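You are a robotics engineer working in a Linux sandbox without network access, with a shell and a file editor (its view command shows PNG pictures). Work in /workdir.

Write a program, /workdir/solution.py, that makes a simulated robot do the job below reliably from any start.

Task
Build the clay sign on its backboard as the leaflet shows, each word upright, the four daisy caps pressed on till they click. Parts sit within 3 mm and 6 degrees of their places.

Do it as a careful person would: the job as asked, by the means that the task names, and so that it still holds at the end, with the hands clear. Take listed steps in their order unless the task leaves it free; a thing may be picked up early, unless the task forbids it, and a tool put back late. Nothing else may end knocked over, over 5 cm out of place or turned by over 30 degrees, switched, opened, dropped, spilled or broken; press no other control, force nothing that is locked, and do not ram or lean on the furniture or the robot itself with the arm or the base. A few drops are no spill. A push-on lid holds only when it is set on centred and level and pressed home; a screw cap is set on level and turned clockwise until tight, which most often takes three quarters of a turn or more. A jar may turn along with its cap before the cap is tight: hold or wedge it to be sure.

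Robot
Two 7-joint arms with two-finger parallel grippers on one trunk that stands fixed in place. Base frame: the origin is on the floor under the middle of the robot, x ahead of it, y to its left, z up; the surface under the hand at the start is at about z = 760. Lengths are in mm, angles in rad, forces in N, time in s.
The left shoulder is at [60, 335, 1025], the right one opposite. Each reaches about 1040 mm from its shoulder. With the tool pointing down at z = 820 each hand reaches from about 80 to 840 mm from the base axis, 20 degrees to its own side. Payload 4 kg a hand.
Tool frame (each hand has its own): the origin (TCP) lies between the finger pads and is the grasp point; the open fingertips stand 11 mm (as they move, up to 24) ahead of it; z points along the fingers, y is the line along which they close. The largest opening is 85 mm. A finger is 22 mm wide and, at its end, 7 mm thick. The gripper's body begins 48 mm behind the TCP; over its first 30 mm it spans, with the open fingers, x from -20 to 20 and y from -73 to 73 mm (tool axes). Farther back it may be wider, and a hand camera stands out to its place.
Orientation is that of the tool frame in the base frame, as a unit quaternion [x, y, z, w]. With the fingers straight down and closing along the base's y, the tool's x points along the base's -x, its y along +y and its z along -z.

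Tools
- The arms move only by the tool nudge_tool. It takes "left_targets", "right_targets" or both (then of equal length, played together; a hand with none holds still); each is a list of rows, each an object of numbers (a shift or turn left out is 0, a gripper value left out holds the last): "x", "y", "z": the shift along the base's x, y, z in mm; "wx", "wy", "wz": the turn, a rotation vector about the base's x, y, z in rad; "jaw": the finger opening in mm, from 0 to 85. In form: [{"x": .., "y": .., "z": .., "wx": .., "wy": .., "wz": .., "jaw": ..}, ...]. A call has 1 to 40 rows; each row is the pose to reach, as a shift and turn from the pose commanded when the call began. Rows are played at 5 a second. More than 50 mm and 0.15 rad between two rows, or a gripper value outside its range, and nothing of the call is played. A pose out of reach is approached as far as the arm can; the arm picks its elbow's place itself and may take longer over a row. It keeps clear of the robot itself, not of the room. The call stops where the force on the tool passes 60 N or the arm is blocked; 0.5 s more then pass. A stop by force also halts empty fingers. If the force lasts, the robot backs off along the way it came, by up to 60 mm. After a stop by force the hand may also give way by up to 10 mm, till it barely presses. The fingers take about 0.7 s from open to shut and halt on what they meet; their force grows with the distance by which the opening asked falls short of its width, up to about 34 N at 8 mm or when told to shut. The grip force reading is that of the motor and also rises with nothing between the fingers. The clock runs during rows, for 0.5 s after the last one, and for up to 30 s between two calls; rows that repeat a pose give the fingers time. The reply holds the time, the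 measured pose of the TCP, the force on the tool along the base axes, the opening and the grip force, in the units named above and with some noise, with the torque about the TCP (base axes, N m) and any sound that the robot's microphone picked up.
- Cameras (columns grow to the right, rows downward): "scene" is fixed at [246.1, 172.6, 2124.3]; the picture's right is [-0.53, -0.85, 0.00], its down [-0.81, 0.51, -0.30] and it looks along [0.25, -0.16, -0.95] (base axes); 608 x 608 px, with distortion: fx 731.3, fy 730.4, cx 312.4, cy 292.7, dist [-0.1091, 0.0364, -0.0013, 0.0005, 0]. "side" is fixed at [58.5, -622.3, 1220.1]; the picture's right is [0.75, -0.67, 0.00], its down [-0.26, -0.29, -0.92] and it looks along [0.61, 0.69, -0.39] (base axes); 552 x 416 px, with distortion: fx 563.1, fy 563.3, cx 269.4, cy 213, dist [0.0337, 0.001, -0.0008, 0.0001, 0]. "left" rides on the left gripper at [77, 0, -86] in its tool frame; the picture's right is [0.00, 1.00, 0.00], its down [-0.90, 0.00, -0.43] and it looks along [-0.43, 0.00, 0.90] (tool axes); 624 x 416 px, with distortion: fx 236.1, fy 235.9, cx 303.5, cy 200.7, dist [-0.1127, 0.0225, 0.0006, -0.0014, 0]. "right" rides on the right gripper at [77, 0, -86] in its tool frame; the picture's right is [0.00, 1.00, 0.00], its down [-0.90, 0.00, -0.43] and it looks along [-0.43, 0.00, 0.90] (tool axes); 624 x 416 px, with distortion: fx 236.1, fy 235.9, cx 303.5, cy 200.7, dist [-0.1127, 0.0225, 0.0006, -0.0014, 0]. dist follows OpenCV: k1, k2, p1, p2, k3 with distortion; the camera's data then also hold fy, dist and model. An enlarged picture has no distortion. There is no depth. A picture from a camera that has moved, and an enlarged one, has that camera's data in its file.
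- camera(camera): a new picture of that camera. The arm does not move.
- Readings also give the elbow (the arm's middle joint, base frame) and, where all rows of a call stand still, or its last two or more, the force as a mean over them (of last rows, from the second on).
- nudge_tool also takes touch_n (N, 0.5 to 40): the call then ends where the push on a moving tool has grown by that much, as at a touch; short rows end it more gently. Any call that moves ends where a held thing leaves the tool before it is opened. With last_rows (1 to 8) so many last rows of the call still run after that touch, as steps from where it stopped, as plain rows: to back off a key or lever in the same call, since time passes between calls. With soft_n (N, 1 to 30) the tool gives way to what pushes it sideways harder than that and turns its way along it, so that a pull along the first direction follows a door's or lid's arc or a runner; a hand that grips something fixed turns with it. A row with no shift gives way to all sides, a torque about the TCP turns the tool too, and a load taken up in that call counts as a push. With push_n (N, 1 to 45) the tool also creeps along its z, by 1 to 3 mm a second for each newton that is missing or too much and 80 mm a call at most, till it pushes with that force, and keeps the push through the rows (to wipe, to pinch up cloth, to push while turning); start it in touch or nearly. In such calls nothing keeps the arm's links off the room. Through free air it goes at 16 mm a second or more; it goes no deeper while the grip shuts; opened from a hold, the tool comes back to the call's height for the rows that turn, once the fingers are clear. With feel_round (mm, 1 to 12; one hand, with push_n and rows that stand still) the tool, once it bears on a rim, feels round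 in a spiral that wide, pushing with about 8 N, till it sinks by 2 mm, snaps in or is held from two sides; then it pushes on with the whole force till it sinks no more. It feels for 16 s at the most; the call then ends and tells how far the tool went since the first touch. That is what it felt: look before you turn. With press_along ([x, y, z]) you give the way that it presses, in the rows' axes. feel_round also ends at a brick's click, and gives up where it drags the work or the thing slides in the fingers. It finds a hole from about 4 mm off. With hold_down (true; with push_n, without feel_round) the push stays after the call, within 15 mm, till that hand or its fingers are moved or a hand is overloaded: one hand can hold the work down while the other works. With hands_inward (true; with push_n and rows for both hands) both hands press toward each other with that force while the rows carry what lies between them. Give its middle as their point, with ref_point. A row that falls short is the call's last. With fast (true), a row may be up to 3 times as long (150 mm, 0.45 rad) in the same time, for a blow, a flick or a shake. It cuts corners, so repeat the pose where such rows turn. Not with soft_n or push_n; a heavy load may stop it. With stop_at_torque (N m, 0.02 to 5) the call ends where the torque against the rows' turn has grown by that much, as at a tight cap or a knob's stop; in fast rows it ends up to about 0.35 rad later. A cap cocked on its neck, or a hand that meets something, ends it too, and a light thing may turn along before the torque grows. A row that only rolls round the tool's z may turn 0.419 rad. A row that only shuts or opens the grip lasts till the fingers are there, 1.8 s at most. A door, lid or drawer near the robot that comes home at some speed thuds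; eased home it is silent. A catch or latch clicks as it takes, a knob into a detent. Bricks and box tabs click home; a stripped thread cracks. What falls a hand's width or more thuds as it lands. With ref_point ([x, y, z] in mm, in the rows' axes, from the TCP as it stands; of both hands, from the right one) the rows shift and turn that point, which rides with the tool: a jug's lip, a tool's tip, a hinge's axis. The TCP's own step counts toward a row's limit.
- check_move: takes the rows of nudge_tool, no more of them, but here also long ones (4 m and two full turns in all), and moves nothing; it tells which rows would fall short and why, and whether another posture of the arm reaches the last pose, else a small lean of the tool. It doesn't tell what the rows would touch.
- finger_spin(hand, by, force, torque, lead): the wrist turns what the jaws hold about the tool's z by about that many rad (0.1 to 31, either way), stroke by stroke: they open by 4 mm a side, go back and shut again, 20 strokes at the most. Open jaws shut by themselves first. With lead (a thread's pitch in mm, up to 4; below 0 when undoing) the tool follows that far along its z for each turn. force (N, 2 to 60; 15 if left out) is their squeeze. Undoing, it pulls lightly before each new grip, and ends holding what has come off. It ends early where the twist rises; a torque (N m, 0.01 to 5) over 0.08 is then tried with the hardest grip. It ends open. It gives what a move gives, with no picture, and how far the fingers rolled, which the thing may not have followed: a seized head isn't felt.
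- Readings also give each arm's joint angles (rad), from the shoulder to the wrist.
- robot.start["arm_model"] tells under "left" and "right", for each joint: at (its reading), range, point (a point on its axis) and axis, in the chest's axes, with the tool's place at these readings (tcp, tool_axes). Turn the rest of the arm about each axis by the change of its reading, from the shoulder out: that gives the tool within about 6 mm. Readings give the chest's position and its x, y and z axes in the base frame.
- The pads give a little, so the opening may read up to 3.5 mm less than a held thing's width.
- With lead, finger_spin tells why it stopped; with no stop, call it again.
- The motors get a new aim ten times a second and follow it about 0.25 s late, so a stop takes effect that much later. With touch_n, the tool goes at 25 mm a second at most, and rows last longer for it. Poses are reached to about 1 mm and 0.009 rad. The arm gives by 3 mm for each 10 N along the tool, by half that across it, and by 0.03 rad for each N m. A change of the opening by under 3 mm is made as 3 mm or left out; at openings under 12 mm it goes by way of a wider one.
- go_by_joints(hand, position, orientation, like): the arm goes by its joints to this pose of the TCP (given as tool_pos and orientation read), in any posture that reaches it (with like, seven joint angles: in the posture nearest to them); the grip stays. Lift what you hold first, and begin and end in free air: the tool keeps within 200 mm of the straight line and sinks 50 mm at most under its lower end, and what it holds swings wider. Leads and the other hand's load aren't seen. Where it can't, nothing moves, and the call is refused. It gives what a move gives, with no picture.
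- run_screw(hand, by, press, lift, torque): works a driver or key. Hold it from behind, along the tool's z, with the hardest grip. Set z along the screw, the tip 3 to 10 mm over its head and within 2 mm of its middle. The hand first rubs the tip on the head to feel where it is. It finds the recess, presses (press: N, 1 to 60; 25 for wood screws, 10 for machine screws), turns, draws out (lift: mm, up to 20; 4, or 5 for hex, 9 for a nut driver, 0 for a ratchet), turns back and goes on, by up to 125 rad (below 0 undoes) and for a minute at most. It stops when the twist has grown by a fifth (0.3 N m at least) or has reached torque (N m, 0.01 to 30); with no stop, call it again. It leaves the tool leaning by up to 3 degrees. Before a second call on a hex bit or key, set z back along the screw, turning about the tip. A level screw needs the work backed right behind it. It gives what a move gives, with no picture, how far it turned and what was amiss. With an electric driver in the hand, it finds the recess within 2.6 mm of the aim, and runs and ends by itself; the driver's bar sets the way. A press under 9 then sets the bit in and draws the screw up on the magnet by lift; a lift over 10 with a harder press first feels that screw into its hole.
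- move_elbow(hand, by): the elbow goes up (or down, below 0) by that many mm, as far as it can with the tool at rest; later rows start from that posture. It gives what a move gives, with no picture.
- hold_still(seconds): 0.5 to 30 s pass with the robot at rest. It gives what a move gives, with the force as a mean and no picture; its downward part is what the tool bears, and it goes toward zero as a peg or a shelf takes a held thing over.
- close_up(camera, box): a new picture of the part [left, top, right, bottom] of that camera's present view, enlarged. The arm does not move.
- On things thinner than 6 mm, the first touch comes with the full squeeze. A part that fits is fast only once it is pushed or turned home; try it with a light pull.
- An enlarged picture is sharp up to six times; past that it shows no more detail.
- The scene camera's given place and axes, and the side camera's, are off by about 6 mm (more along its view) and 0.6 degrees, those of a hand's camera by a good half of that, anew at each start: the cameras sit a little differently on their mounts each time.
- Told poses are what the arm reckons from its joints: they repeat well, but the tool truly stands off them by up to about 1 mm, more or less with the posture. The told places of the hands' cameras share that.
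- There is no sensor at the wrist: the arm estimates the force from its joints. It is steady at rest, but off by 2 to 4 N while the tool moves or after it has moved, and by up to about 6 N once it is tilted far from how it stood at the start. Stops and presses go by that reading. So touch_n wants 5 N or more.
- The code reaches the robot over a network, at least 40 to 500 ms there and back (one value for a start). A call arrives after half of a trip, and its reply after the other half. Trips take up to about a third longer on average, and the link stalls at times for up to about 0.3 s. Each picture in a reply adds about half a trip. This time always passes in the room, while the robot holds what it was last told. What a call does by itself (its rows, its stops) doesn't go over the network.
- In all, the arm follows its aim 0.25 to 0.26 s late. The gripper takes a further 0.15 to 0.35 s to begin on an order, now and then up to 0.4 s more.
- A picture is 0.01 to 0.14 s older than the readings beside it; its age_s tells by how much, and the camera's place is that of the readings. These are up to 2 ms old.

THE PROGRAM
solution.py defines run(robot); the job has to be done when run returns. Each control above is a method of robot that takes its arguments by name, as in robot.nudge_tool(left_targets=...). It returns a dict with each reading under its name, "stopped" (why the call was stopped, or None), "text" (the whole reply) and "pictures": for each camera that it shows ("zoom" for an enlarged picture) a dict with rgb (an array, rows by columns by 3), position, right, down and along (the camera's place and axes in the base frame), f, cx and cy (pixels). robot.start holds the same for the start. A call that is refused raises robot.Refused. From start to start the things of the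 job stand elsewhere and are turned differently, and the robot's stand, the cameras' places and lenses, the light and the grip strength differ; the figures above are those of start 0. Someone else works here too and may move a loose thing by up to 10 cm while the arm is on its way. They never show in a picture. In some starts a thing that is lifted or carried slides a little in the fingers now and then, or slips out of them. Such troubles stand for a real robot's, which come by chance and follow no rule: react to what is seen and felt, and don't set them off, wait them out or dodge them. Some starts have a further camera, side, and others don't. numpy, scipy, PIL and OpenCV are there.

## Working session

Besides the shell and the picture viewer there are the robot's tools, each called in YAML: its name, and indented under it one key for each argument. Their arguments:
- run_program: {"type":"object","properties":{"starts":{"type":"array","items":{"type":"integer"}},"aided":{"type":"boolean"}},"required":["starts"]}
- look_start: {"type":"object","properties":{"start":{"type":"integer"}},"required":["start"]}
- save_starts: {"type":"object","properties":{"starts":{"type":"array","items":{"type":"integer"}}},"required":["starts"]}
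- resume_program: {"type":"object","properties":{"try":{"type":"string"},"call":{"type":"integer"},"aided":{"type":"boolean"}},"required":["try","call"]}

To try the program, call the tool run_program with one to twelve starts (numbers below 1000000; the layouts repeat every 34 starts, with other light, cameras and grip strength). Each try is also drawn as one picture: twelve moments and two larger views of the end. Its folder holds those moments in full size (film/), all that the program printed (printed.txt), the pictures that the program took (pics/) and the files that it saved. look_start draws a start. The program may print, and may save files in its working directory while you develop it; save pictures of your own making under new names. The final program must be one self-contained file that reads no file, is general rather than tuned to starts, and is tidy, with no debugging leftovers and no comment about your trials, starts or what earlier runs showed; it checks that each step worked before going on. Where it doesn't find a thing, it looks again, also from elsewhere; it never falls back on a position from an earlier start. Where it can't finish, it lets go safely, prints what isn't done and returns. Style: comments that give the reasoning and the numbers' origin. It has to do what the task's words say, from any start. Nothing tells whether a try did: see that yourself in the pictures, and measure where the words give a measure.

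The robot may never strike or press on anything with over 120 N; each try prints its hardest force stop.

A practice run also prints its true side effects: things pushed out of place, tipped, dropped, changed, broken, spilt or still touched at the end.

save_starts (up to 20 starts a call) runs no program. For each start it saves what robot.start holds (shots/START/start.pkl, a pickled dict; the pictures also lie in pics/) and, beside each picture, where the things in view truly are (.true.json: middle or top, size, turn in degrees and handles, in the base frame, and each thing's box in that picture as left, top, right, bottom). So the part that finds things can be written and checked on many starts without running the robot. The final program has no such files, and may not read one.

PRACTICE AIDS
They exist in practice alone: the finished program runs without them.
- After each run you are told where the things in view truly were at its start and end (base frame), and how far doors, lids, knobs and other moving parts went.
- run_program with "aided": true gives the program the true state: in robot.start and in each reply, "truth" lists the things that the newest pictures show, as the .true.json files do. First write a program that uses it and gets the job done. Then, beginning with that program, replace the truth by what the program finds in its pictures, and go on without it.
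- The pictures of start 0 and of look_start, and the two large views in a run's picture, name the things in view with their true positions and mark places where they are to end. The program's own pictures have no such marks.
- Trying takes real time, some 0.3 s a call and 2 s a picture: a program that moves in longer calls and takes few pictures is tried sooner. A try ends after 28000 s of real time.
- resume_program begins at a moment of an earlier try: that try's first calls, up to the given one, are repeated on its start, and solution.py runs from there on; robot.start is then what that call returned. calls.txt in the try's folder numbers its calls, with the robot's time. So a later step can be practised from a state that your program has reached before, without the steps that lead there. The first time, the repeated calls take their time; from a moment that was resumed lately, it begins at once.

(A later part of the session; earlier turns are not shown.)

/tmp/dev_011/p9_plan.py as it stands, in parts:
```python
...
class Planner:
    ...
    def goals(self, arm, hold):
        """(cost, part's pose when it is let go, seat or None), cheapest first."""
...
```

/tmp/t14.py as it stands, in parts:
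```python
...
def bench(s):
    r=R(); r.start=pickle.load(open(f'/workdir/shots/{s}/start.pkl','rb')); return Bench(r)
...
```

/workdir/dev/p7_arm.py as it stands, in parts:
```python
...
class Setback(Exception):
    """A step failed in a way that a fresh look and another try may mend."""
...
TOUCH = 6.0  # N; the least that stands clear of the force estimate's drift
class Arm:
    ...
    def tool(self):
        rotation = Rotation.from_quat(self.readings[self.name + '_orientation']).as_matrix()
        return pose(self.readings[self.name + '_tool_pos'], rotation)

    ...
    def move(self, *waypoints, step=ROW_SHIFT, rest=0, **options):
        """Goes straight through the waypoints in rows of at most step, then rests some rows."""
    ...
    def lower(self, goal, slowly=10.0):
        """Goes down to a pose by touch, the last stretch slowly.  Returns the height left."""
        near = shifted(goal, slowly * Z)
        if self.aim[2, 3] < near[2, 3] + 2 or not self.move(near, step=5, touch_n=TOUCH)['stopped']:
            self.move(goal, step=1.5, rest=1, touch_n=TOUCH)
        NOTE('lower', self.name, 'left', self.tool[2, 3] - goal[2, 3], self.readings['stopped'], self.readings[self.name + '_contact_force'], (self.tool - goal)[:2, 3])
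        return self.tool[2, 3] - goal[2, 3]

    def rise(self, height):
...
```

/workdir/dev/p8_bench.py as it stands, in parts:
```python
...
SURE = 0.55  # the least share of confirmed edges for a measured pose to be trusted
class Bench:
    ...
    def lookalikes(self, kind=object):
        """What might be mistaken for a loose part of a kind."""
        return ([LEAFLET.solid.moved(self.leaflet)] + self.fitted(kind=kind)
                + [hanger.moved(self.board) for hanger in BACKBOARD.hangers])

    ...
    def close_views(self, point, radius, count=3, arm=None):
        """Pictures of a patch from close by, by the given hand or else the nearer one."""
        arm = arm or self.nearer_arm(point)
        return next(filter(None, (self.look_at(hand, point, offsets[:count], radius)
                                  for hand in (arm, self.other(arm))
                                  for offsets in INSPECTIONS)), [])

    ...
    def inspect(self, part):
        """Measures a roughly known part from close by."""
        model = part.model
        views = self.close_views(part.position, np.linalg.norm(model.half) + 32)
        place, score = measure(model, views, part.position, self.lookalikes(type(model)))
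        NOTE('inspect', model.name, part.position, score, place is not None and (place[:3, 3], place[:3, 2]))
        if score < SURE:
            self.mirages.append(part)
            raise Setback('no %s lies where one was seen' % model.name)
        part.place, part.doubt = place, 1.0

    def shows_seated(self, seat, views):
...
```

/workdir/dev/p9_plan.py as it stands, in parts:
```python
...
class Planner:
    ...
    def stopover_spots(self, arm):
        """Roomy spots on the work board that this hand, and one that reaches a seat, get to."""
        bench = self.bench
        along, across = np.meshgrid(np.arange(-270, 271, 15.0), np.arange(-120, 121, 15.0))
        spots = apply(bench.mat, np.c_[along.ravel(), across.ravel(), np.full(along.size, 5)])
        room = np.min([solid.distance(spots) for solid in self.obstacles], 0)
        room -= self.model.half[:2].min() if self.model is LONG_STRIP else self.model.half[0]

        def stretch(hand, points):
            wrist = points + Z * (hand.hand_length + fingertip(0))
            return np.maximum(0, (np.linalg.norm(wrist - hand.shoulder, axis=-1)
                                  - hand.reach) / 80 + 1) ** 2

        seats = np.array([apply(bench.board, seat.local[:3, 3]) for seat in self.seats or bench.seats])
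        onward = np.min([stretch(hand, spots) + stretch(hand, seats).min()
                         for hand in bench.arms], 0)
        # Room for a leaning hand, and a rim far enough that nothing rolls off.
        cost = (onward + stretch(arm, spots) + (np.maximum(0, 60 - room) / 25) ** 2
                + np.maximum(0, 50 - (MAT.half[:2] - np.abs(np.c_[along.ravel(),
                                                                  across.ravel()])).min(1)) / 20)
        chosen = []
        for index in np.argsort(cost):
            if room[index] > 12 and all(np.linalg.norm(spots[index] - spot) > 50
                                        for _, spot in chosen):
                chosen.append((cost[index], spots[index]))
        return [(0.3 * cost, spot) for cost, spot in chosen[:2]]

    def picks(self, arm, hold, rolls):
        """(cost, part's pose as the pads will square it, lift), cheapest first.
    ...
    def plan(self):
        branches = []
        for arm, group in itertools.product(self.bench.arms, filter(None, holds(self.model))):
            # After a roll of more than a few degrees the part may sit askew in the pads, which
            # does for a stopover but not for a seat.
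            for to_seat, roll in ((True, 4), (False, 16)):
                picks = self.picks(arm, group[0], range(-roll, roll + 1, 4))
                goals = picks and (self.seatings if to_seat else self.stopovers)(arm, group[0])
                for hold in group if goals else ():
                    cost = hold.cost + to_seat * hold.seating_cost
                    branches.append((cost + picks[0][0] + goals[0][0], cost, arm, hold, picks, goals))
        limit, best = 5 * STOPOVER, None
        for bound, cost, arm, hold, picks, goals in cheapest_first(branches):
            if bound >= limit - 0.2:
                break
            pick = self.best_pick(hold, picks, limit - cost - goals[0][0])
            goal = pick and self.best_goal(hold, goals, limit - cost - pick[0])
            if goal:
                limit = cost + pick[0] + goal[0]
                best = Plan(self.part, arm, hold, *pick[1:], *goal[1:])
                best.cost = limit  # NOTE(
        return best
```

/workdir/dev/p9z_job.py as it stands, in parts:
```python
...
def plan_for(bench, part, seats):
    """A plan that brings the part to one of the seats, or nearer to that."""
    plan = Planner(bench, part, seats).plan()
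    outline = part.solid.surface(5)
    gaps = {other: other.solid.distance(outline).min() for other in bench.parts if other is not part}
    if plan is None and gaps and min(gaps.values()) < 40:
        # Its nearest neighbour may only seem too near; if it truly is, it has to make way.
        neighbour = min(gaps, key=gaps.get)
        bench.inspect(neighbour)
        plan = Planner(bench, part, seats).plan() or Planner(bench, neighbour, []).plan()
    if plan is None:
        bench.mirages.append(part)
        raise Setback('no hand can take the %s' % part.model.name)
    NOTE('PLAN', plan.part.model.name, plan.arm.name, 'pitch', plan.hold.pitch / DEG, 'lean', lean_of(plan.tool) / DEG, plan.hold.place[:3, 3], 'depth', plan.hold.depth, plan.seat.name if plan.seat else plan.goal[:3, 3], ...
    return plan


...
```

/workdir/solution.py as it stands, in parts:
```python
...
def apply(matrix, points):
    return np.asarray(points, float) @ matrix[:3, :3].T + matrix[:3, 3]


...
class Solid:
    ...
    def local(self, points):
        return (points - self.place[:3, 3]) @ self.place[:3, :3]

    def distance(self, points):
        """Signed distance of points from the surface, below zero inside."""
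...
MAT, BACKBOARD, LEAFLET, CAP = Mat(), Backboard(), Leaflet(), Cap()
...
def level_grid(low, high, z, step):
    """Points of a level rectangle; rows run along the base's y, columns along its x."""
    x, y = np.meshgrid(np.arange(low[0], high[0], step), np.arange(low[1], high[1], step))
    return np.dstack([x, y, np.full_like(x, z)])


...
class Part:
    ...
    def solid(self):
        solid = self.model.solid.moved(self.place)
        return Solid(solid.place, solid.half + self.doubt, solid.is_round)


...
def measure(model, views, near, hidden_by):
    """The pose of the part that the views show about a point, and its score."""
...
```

View /tmp/a.png

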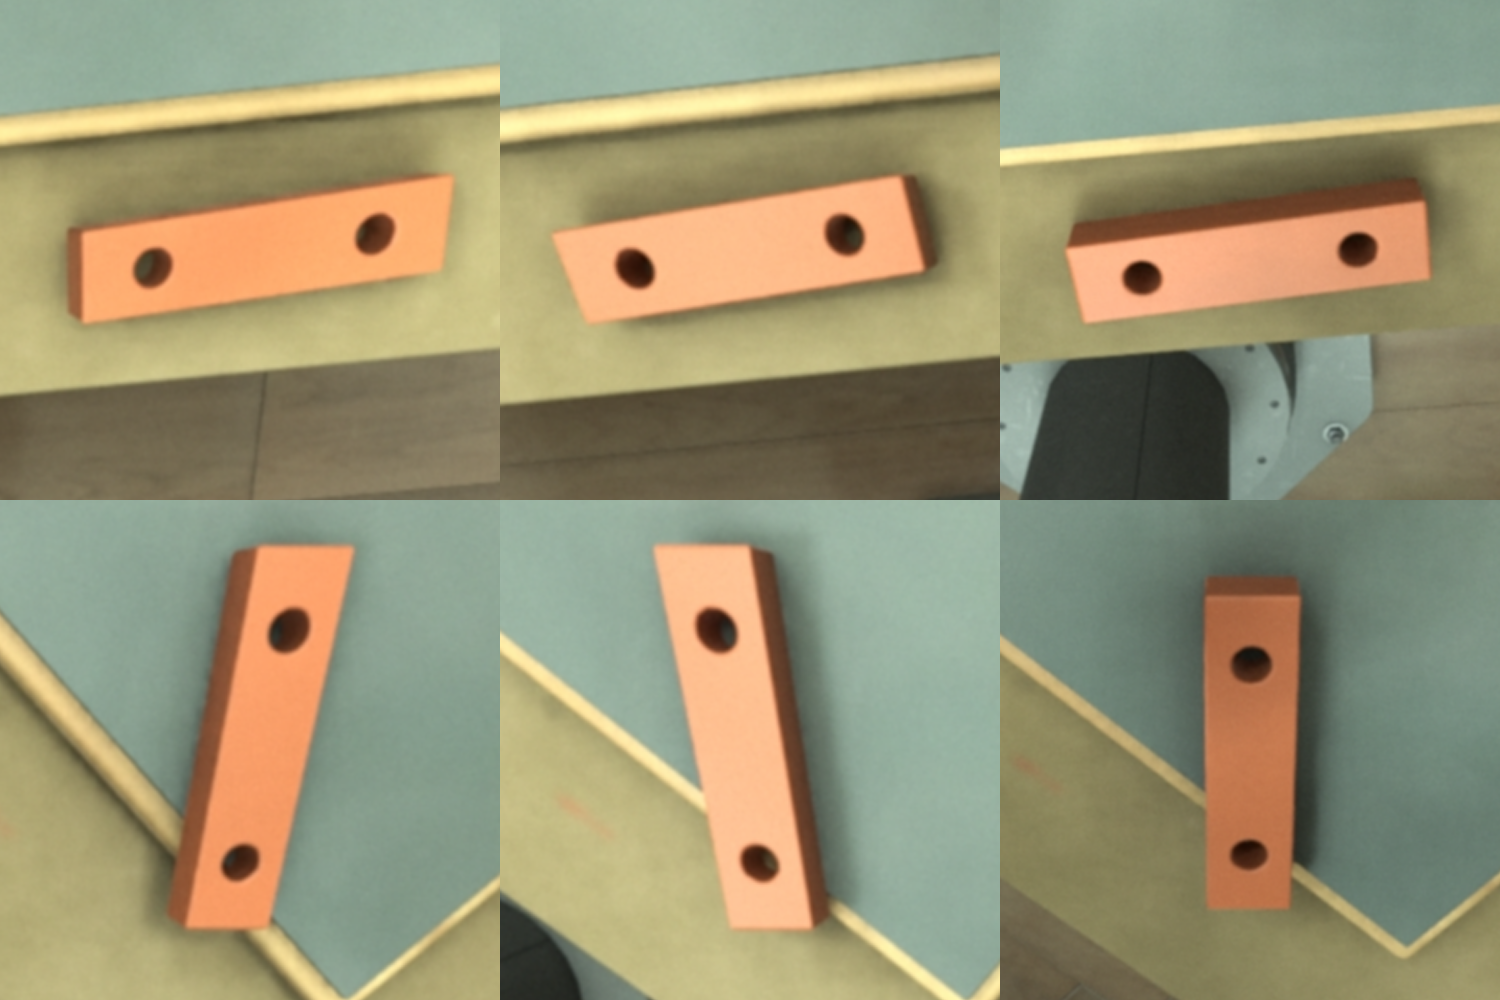

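```bash
cd /workdir; rm -rf /tmp/dev_012; cp -r dev /tmp/dev_012; python3 - <<'EOF'
import re
def sub(path, old, new):
    s=open(path).read(); assert s.count(old)==1,(path,old,s.count(old)); open(path,'w').write(s.replace(old,new))

sub('dev/p8_bench.py','''        model = part.model
        views = self.close_views(part.position, np.linalg.norm(model.half) + 32)
        place, score = measure(model, views, part.position, self.lookalikes(type(model)))
        NOTE('inspect', model.name, part.position, score, place is not None and (place[:3, 3], place[:3, 2]))
        if score < SURE:
            self.mirages.append(part)
            raise Setback('no %s lies where one was seen' % model.name)
        part.place, part.doubt = place, 1.0
''','''        model, near = part.model, part.position
        for _ in range(3):
            views = self.close_views(near, np.linalg.norm(model.half) + 32)
            place, score = measure(model, views, near, self.lookalikes(type(model)))
            NOTE('inspect', model.name, near, score, place is not None and (place[:3, 3], place[:3, 2]))
            if score < SURE:
                break
            # A part that lies well off the pictures' aim may be partly outside them.
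            if np.linalg.norm(place[:2, 3] - near[:2]) < 15:
                part.place, part.doubt = place, 1.0
                return
            near = place[:3, 3]
        self.mirages.append(part)
        raise Setback('no %s lies where one was seen' % model.name)
''')

sub('dev/p7_arm.py','''        if self.aim[2, 3] < near[2, 3] + 2 or not self.move(near, step=5, touch_n=TOUCH)['stopped']:
            self.move(goal, step=1.5, rest=1, touch_n=TOUCH)
        NOTE('lower', self.name, 'left', self.tool[2, 3] - goal[2, 3], self.readings['stopped'], self.readings[self.name + '_contact_force'], (self.tool - goal)[:2, 3])
        return self.tool[2, 3] - goal[2, 3]
''','''        # The force estimate may jump in free air, so an early touch counts only if it comes twice.
        for _ in range(2):
            if (self.aim[2, 3] < near[2, 3] + 2
                    or not self.move(near, step=5, touch_n=TOUCH)['stopped']):
                self.move(goal, step=1.5, rest=1, touch_n=TOUCH)
            left = self.tool[2, 3] - goal[2, 3]
            NOTE('lower', self.name, 'left', left, self.readings['stopped'], self.readings[self.name + '_contact_force'], (self.tool - goal)[:2, 3])
            if left < 2.5 or not self.readings['stopped']:
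                break
        return left
''')

sub('dev/p9_plan.py','''        seats = np.array([apply(bench.board, seat.local[:3, 3]) for seat in self.seats or bench.seats])
''','''        seats = apply(bench.board, [seat.local[:3, 3] for seat in self.seats or bench.seats])
''')
sub('dev/p9_plan.py','''        along, across = np.meshgrid(np.arange(-270, 271, 15.0), np.arange(-120, 121, 15.0))
        spots = apply(bench.mat, np.c_[along.ravel(), across.ravel(), np.full(along.size, 5)])
''','''        on_mat = level_grid((-270, -120), (271, 121), 5, 15.0).reshape(-1, 3)
        spots = apply(bench.mat, on_mat)
''')
sub('dev/p9_plan.py','''                + np.maximum(0, 50 - (MAT.half[:2] - np.abs(np.c_[along.ravel(),
                                                                  across.ravel()])).min(1)) / 20)
''','''                + np.maximum(0, 50 - (MAT.half - np.abs(on_mat))[:, :2].min(1)) / 20)
''')
sub('dev/p9_plan.py','''                    branches.append((cost + picks[0][0] + goals[0][0], cost, arm, hold, picks, goals))
''','''                    bound = cost + picks[0][0] + goals[0][0]
                    branches.append((bound, cost, arm, hold, picks, goals))
''')
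sub('dev/p9z_job.py','''    gaps = {other: other.solid.distance(outline).min() for other in bench.parts if other is not part}
''','''    gaps = {other: other.solid.distance(outline).min()
            for other in bench.parts if other is not part}
''')
EOF
./build.sh final; awk 'length>100{print FILENAME": "FNR": "length}' solution.py; ./build.sh; grep -n "'stopped'" dev/p7_arm.py; cat dev/brief.sh | head -3
```

```text
111:            if reply['stopped'] or 'push_n' in options or np.linalg.norm(miss[:3]) > 3:
115:            if reply['stopped']:
136:                    or not self.move(near, step=5, touch_n=TOUCH)['stopped']):
139:            NOTE('lower', self.name, 'left', left, self.readings['stopped'], self.readings[self.name + '_contact_force'], (self.tool - goal)[:2, 3])
140:            if left < 2.5 or not self.readings['stopped']:
#!/bin/bash
# anomalies of a run
for r in "$@"; do echo "== $r $(grep -o 'clock: [0-9.]*' $r/log.txt | tail -1) calls $(grep -c '^#' $r/log.txt)"
```

```bash
cd /workdir; python3 - <<'EOF'
import glob,re,numpy as np
for f in sorted(glob.glob('runs/01[012]_*/log.txt')):
    last=''
    for l in open(f):
        if l.startswith('>> PLAN'): last=l.strip()[8:60]
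        m=re.match(r'>> sight ([\d.]+) \[(.*?)\] ([\d.]+) \[(.*?)\]',l)
        if m and float(m[3])>float(m[1])+0.06: print(f[5:16],last,'|',l.strip()[9:])
EOF
grep -h Setback runs/01[012]*/printed.txt | sort | uniq -c
```

```text
011_start1/ long frame strip left pitch -7.00 lean 15.21 [-7.    | 0.73 [-0.79 -0.41 -0.16  0.12  0.62  0.67] 0.92 [ 7.79 -0.71 -6.02 -0.03 -1.44  0.87]
011_start1/ long frame strip left pitch -7.00 lean 15.21 [-7.    | 0.87 [ 0.12  0.13  0.08  0.01 -0.76 -0.29] 0.95 [ 0.26  0.11 -1.22  0.01 -2.25 -0.28]
011_start1/ long frame strip right pitch -7.00 lean 15.69 [-7.   | 0.74 [-0.34  0.45 -0.34 -0.19  0.74 -1.02] 0.95 [ 7.91  0.07 -6.33 -0.1  -0.77 -0.77]
011_start2/ daisy cap left pitch 0.00 lean 0.19 [ 0.    0.   22. | 0.80 [ 0.49  0.03  0.2   0.58 -3.24 -0.  ] 0.88 [ 0.52  0.02 -0.5   0.67 -7.26  0.08]
011_start2/ daisy cap left pitch 0.00 lean 0.54 [ 0.    0.   22. | 0.80 [ 0.2   0.24  0.26  0.36 -2.96 -0.  ] 0.87 [-0.22  0.17  0.28  0.57 -6.55  0.07]
011_start2/ daisy cap left pitch 0.00 lean 0.30 [ 0.    0.   22. | 0.79 [ 0.19  0.16  0.27  0.25 -3.41 -0.01] 0.86 [-0.35  0.16  0.53  0.28 -7.12  0.04]
011_start2/ daisy cap left pitch 0.00 lean 0.40 [ 0.    0.   22. | 0.78 [ 0.79 -0.11  0.34  0.3  -3.32 -0.  ] 0.86 [ 0.22 -0.13  0.53  0.34 -7.29  0.04]
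011_start2/ daisy cap left pitch 0.00 lean 0.17 [ 0.    0.   22. | 0.80 [ 0.81 -0.09  0.33  0.37 -2.97 -0.01] 0.87 [ 0.11 -0.19  0.75  0.95 -6.75  0.11]
011_start2/ daisy cap left pitch 0.00 lean 0.29 [ 0.    0.   22. | 0.77 [ 0.62  0.08  0.34  0.11 -3.18 -0.01] 0.85 [ 0.22  0.02  0.28  0.47 -7.16  0.06]
011_start2/ daisy cap left pitch 0.00 lean 0.30 [ 0.    0.   22. | 0.77 [ 0.21  0.29  0.32 -0.27 -3.2  -0.01] 0.84 [-0.07  0.21  0.05  0.18 -7.29  0.03]
011_start2/ daisy cap left pitch 0.00 lean 0.23 [ 0.    0.   22. | 0.78 [ 0.31  0.04  0.25 -0.11 -3.26 -0.  ] 0.86 [-0.01  0.02  0.09 -0.07 -7.17 -0.01]
011_start2/ daisy cap left pitch 0.00 lean 0.36 [ 0.    0.   22. | 0.78 [ 0.5  -0.01  0.3   0.14 -3.29  0.  ] 0.86 [ 0.02 -0.03  0.42  0.23 -7.04  0.03]
011_start2/ daisy cap left pitch 0.00 lean 0.16 [ 0.    0.   22. | 0.80 [ 0.16  0.06  0.27  0.01 -3.36 -0.  ] 0.88 [-0.13  0.03  0.11  0.18 -7.15  0.03]
011_start2/ daisy cap left pitch 0.00 lean 0.19 [ 0.    0.   22. | 0.77 [ 0.31  0.1   0.34  0.08 -3.37 -0.  ] 0.84 [-0.05  0.09  0.3   0.29 -7.45  0.04]
011_start2/ daisy cap left pitch 0.00 lean 0.12 [ 0.    0.   22. | 0.81 [ 0.01 -0.11  0.21  0.17 -3.47  0.  ] 0.88 [-0.12 -0.07 -0.2  -0.1  -7.56 -0.01]
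011_start2/ daisy cap left pitch 0.00 lean 0.08 [ 0.    0.   22. | 0.78 [ 0.68  0.21  0.3  -0.11 -3.26 -0.01] 0.87 [ 0.45  0.13 -0.01  0.11 -7.21  0.02]
011_start3/ long frame strip left pitch 7.00 lean 10.75 [-7.     | 0.80 [-0.83  0.22 -0.16 -0.11  0.35  0.47] 0.92 [-0.9   0.13 -4.28 -0.15 -1.01  0.53]
012_start11 long frame strip right pitch 0.00 lean 0.84 [-7.     | 0.67 [ 1.78  0.02 -0.17 -0.02  0.22 -0.07] 0.97 [-15.64  -0.    -3.01   0.01  -1.49  -0.03]
012_start21 long frame strip left pitch -15.00 lean 15.78 [-7.   | 0.82 [-0.12  0.18 -0.1   0.31  0.21  0.74] 0.88 [-0.57  0.06 -1.63  0.31 -0.49  0.79]
      1 Setback: no long frame strip lies where one was seen.
     17 Setback: the backboard is not where it was.
      1 Setback: the daisy cap has been moved.
      1 Setback: the daisy cap has shifted in the fingers.
      2 Setback: the fingers did not close on the long frame strip.
      1 Setback: the fingers met something beside the short frame strip.
      1 Setback: the fingers met something beside the three-tree tile.
      1 Setback: the left hand was stopped in row 25 (left hand): the held thing left the tool; the commanded pose is now the measured one.
      1 Setback: the left hand was stopped in row 4 (left hand): the held thing left the tool; the commanded pose is now the measured one.
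      1 Setback: the long frame strip has been moved.
      1 Setback: the long frame strip slipped out.
      1 Setback: the lower left cap is not home.
      2 Setback: the upper long strip does not go in.
      1 Setback: the upper long strip is not home.
```

```bash
cd /workdir; grep -n -B1 '>> sight' runs/011_start1/log.txt | head -24 | cut -c1-150; grep -n '>> PLAN\|SETBACK\|>> gripped' runs/011_start1/log.txt | head -24 | cut -c1-170
```

```text
91-#49 close_up {'camera': 'left', 'box': [210, 0, 384, 406]}
92:>> sight 0.94 [-0.3  -0.2  -0.08 -0.14  0.11  0.28] 0.98 [-0.21 -0.25 -1.91 -0.16 -0.74  0.3 ]
--
196-#98 close_up {'camera': 'left', 'box': [169, 0, 420, 364]}
197:>> sight 0.73 [-0.79 -0.41 -0.16  0.12  0.62  0.67] 0.92 [ 7.79 -0.71 -6.02 -0.03 -1.44  0.87]
--
206-#102 close_up {'camera': 'left', 'box': [168, 0, 438, 370]}
207:>> sight 0.87 [ 0.12  0.13  0.08  0.01 -0.76 -0.29] 0.95 [ 0.26  0.11 -1.22  0.01 -2.25 -0.28]
--
216-#106 close_up {'camera': 'left', 'box': [168, 0, 427, 372]}
217:>> sight 0.92 [ 0.18  0.24  0.    0.04 -0.66 -0.23] 0.96 [ 0.27  0.26 -1.83  0.05 -2.36 -0.25]
--
463-#228 close_up {'camera': 'right', 'box': [189, 0, 444, 368]}
464:>> sight 0.74 [-0.34  0.45 -0.34 -0.19  0.74 -1.02] 0.95 [ 7.91  0.07 -6.33 -0.1  -0.77 -0.77]
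--
530-#259 close_up {'camera': 'left', 'box': [209, 0, 381, 407]}
531:>> sight 0.97 [-0.22 -0.1  -0.09  0.03 -0.11 -0.26] 0.99 [ 0.05 -0.11 -2.34  0.03 -1.36 -0.25]
--
583-#283 close_up {'camera': 'right', 'box': [224, 107, 398, 306]}
584:>> sight 0.97 [ 0.52  0.3   0.3   0.39 -0.16  0.09] 0.98 [ 0.23  0.32  0.72  0.39 -0.43  0.1 ]
--
640-#308 close_up {'camera': 'right', 'box': [227, 118, 392, 314]}
641:>> sight 0.90 [-0.22  0.54 -0.06  0.21 -0.12  0.06] 0.90 [-0.18  0.54 -0.11  0.21 -0.09  0.06]
--
76:>> PLAN long frame strip left pitch 7.00 lean 8.69 [-7.    0.   21.34] depth 6.73 lower long strip cost 2.33
88:>> gripped 14.50 14 [-0.4  0.   1.9]
133:>> PLAN long frame strip left pitch 7.00 lean 18.62 [-7.    0.   23.34] depth 4.73 upper long strip cost 6.19
145:>> gripped 5.20 14 [ 1.5 -1.   3.5]
150:>> SETBACK the fingers did not close on the long frame strip
181:>> PLAN long frame strip left pitch -7.00 lean 15.21 [-7.    0.   24.34] depth 5.36 upper long strip cost 6.45
193:>> gripped 14.50 14 [-0.2  0.3  1.2]
235:>> SETBACK the upper long strip does not go in
276:>> PLAN two-tree tile left pitch 7.00 lean 7.25 [ 0.    0.   18.15] depth 10.02 [640.17 219.9  776.76] cost 7.08
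288:>> gripped 55.60 55 [-0.1 -0.4  0.1]
322:>> PLAN daisy cap left pitch -150.00 lean 57.89 [-2.    0.   23.27] depth 7.00 [565.13 189.98 780.16] cost 17.66
336:>> gripped 17.60 18 [ 0.9 -0.6  1.9]
370:>> PLAN short frame strip right pitch 0.00 lean 0.18 [ 0.    0.   22.34] depth 6.50 [ 669.74 -170.14  773.02] cost 7.69
382:>> gripped 14.10 14 [ 1.  -0.1  1.7]
414:>> PLAN short frame strip right pitch 0.00 lean 0.66 [ 0.    0.   22.34] depth 6.50 [ 669.74 -170.14  773.02] cost 7.69
426:>> gripped 14.10 14 [-0.7 -0.8 -0.4]
448:>> PLAN long frame strip right pitch -7.00 lean 15.69 [-7.    0.   25.34] depth 4.36 upper long strip cost 8.51
460:>> gripped 14.50 14 [-0.4  0.1  2.7]
482:>> SETBACK the long frame strip slipped out
515:>> PLAN long frame strip left pitch 7.00 lean 7.01 [-7.    0.   21.34] depth 6.73 upper long strip cost 0.83
527:>> gripped 14.10 14 [1.7 1.3 0.6]
568:>> PLAN short frame strip right pitch -7.00 lean 16.40 [ 0.    0.   22.34] depth 6.57 short strip 2 cost 0.68
580:>> gripped 14.10 14 [-0.6 -1.   1.3]
625:>> PLAN short frame strip right pitch 0.00 lean 0.35 [ 0.    0.   22.34] depth 6.50 short strip 3 cost 0.06
```

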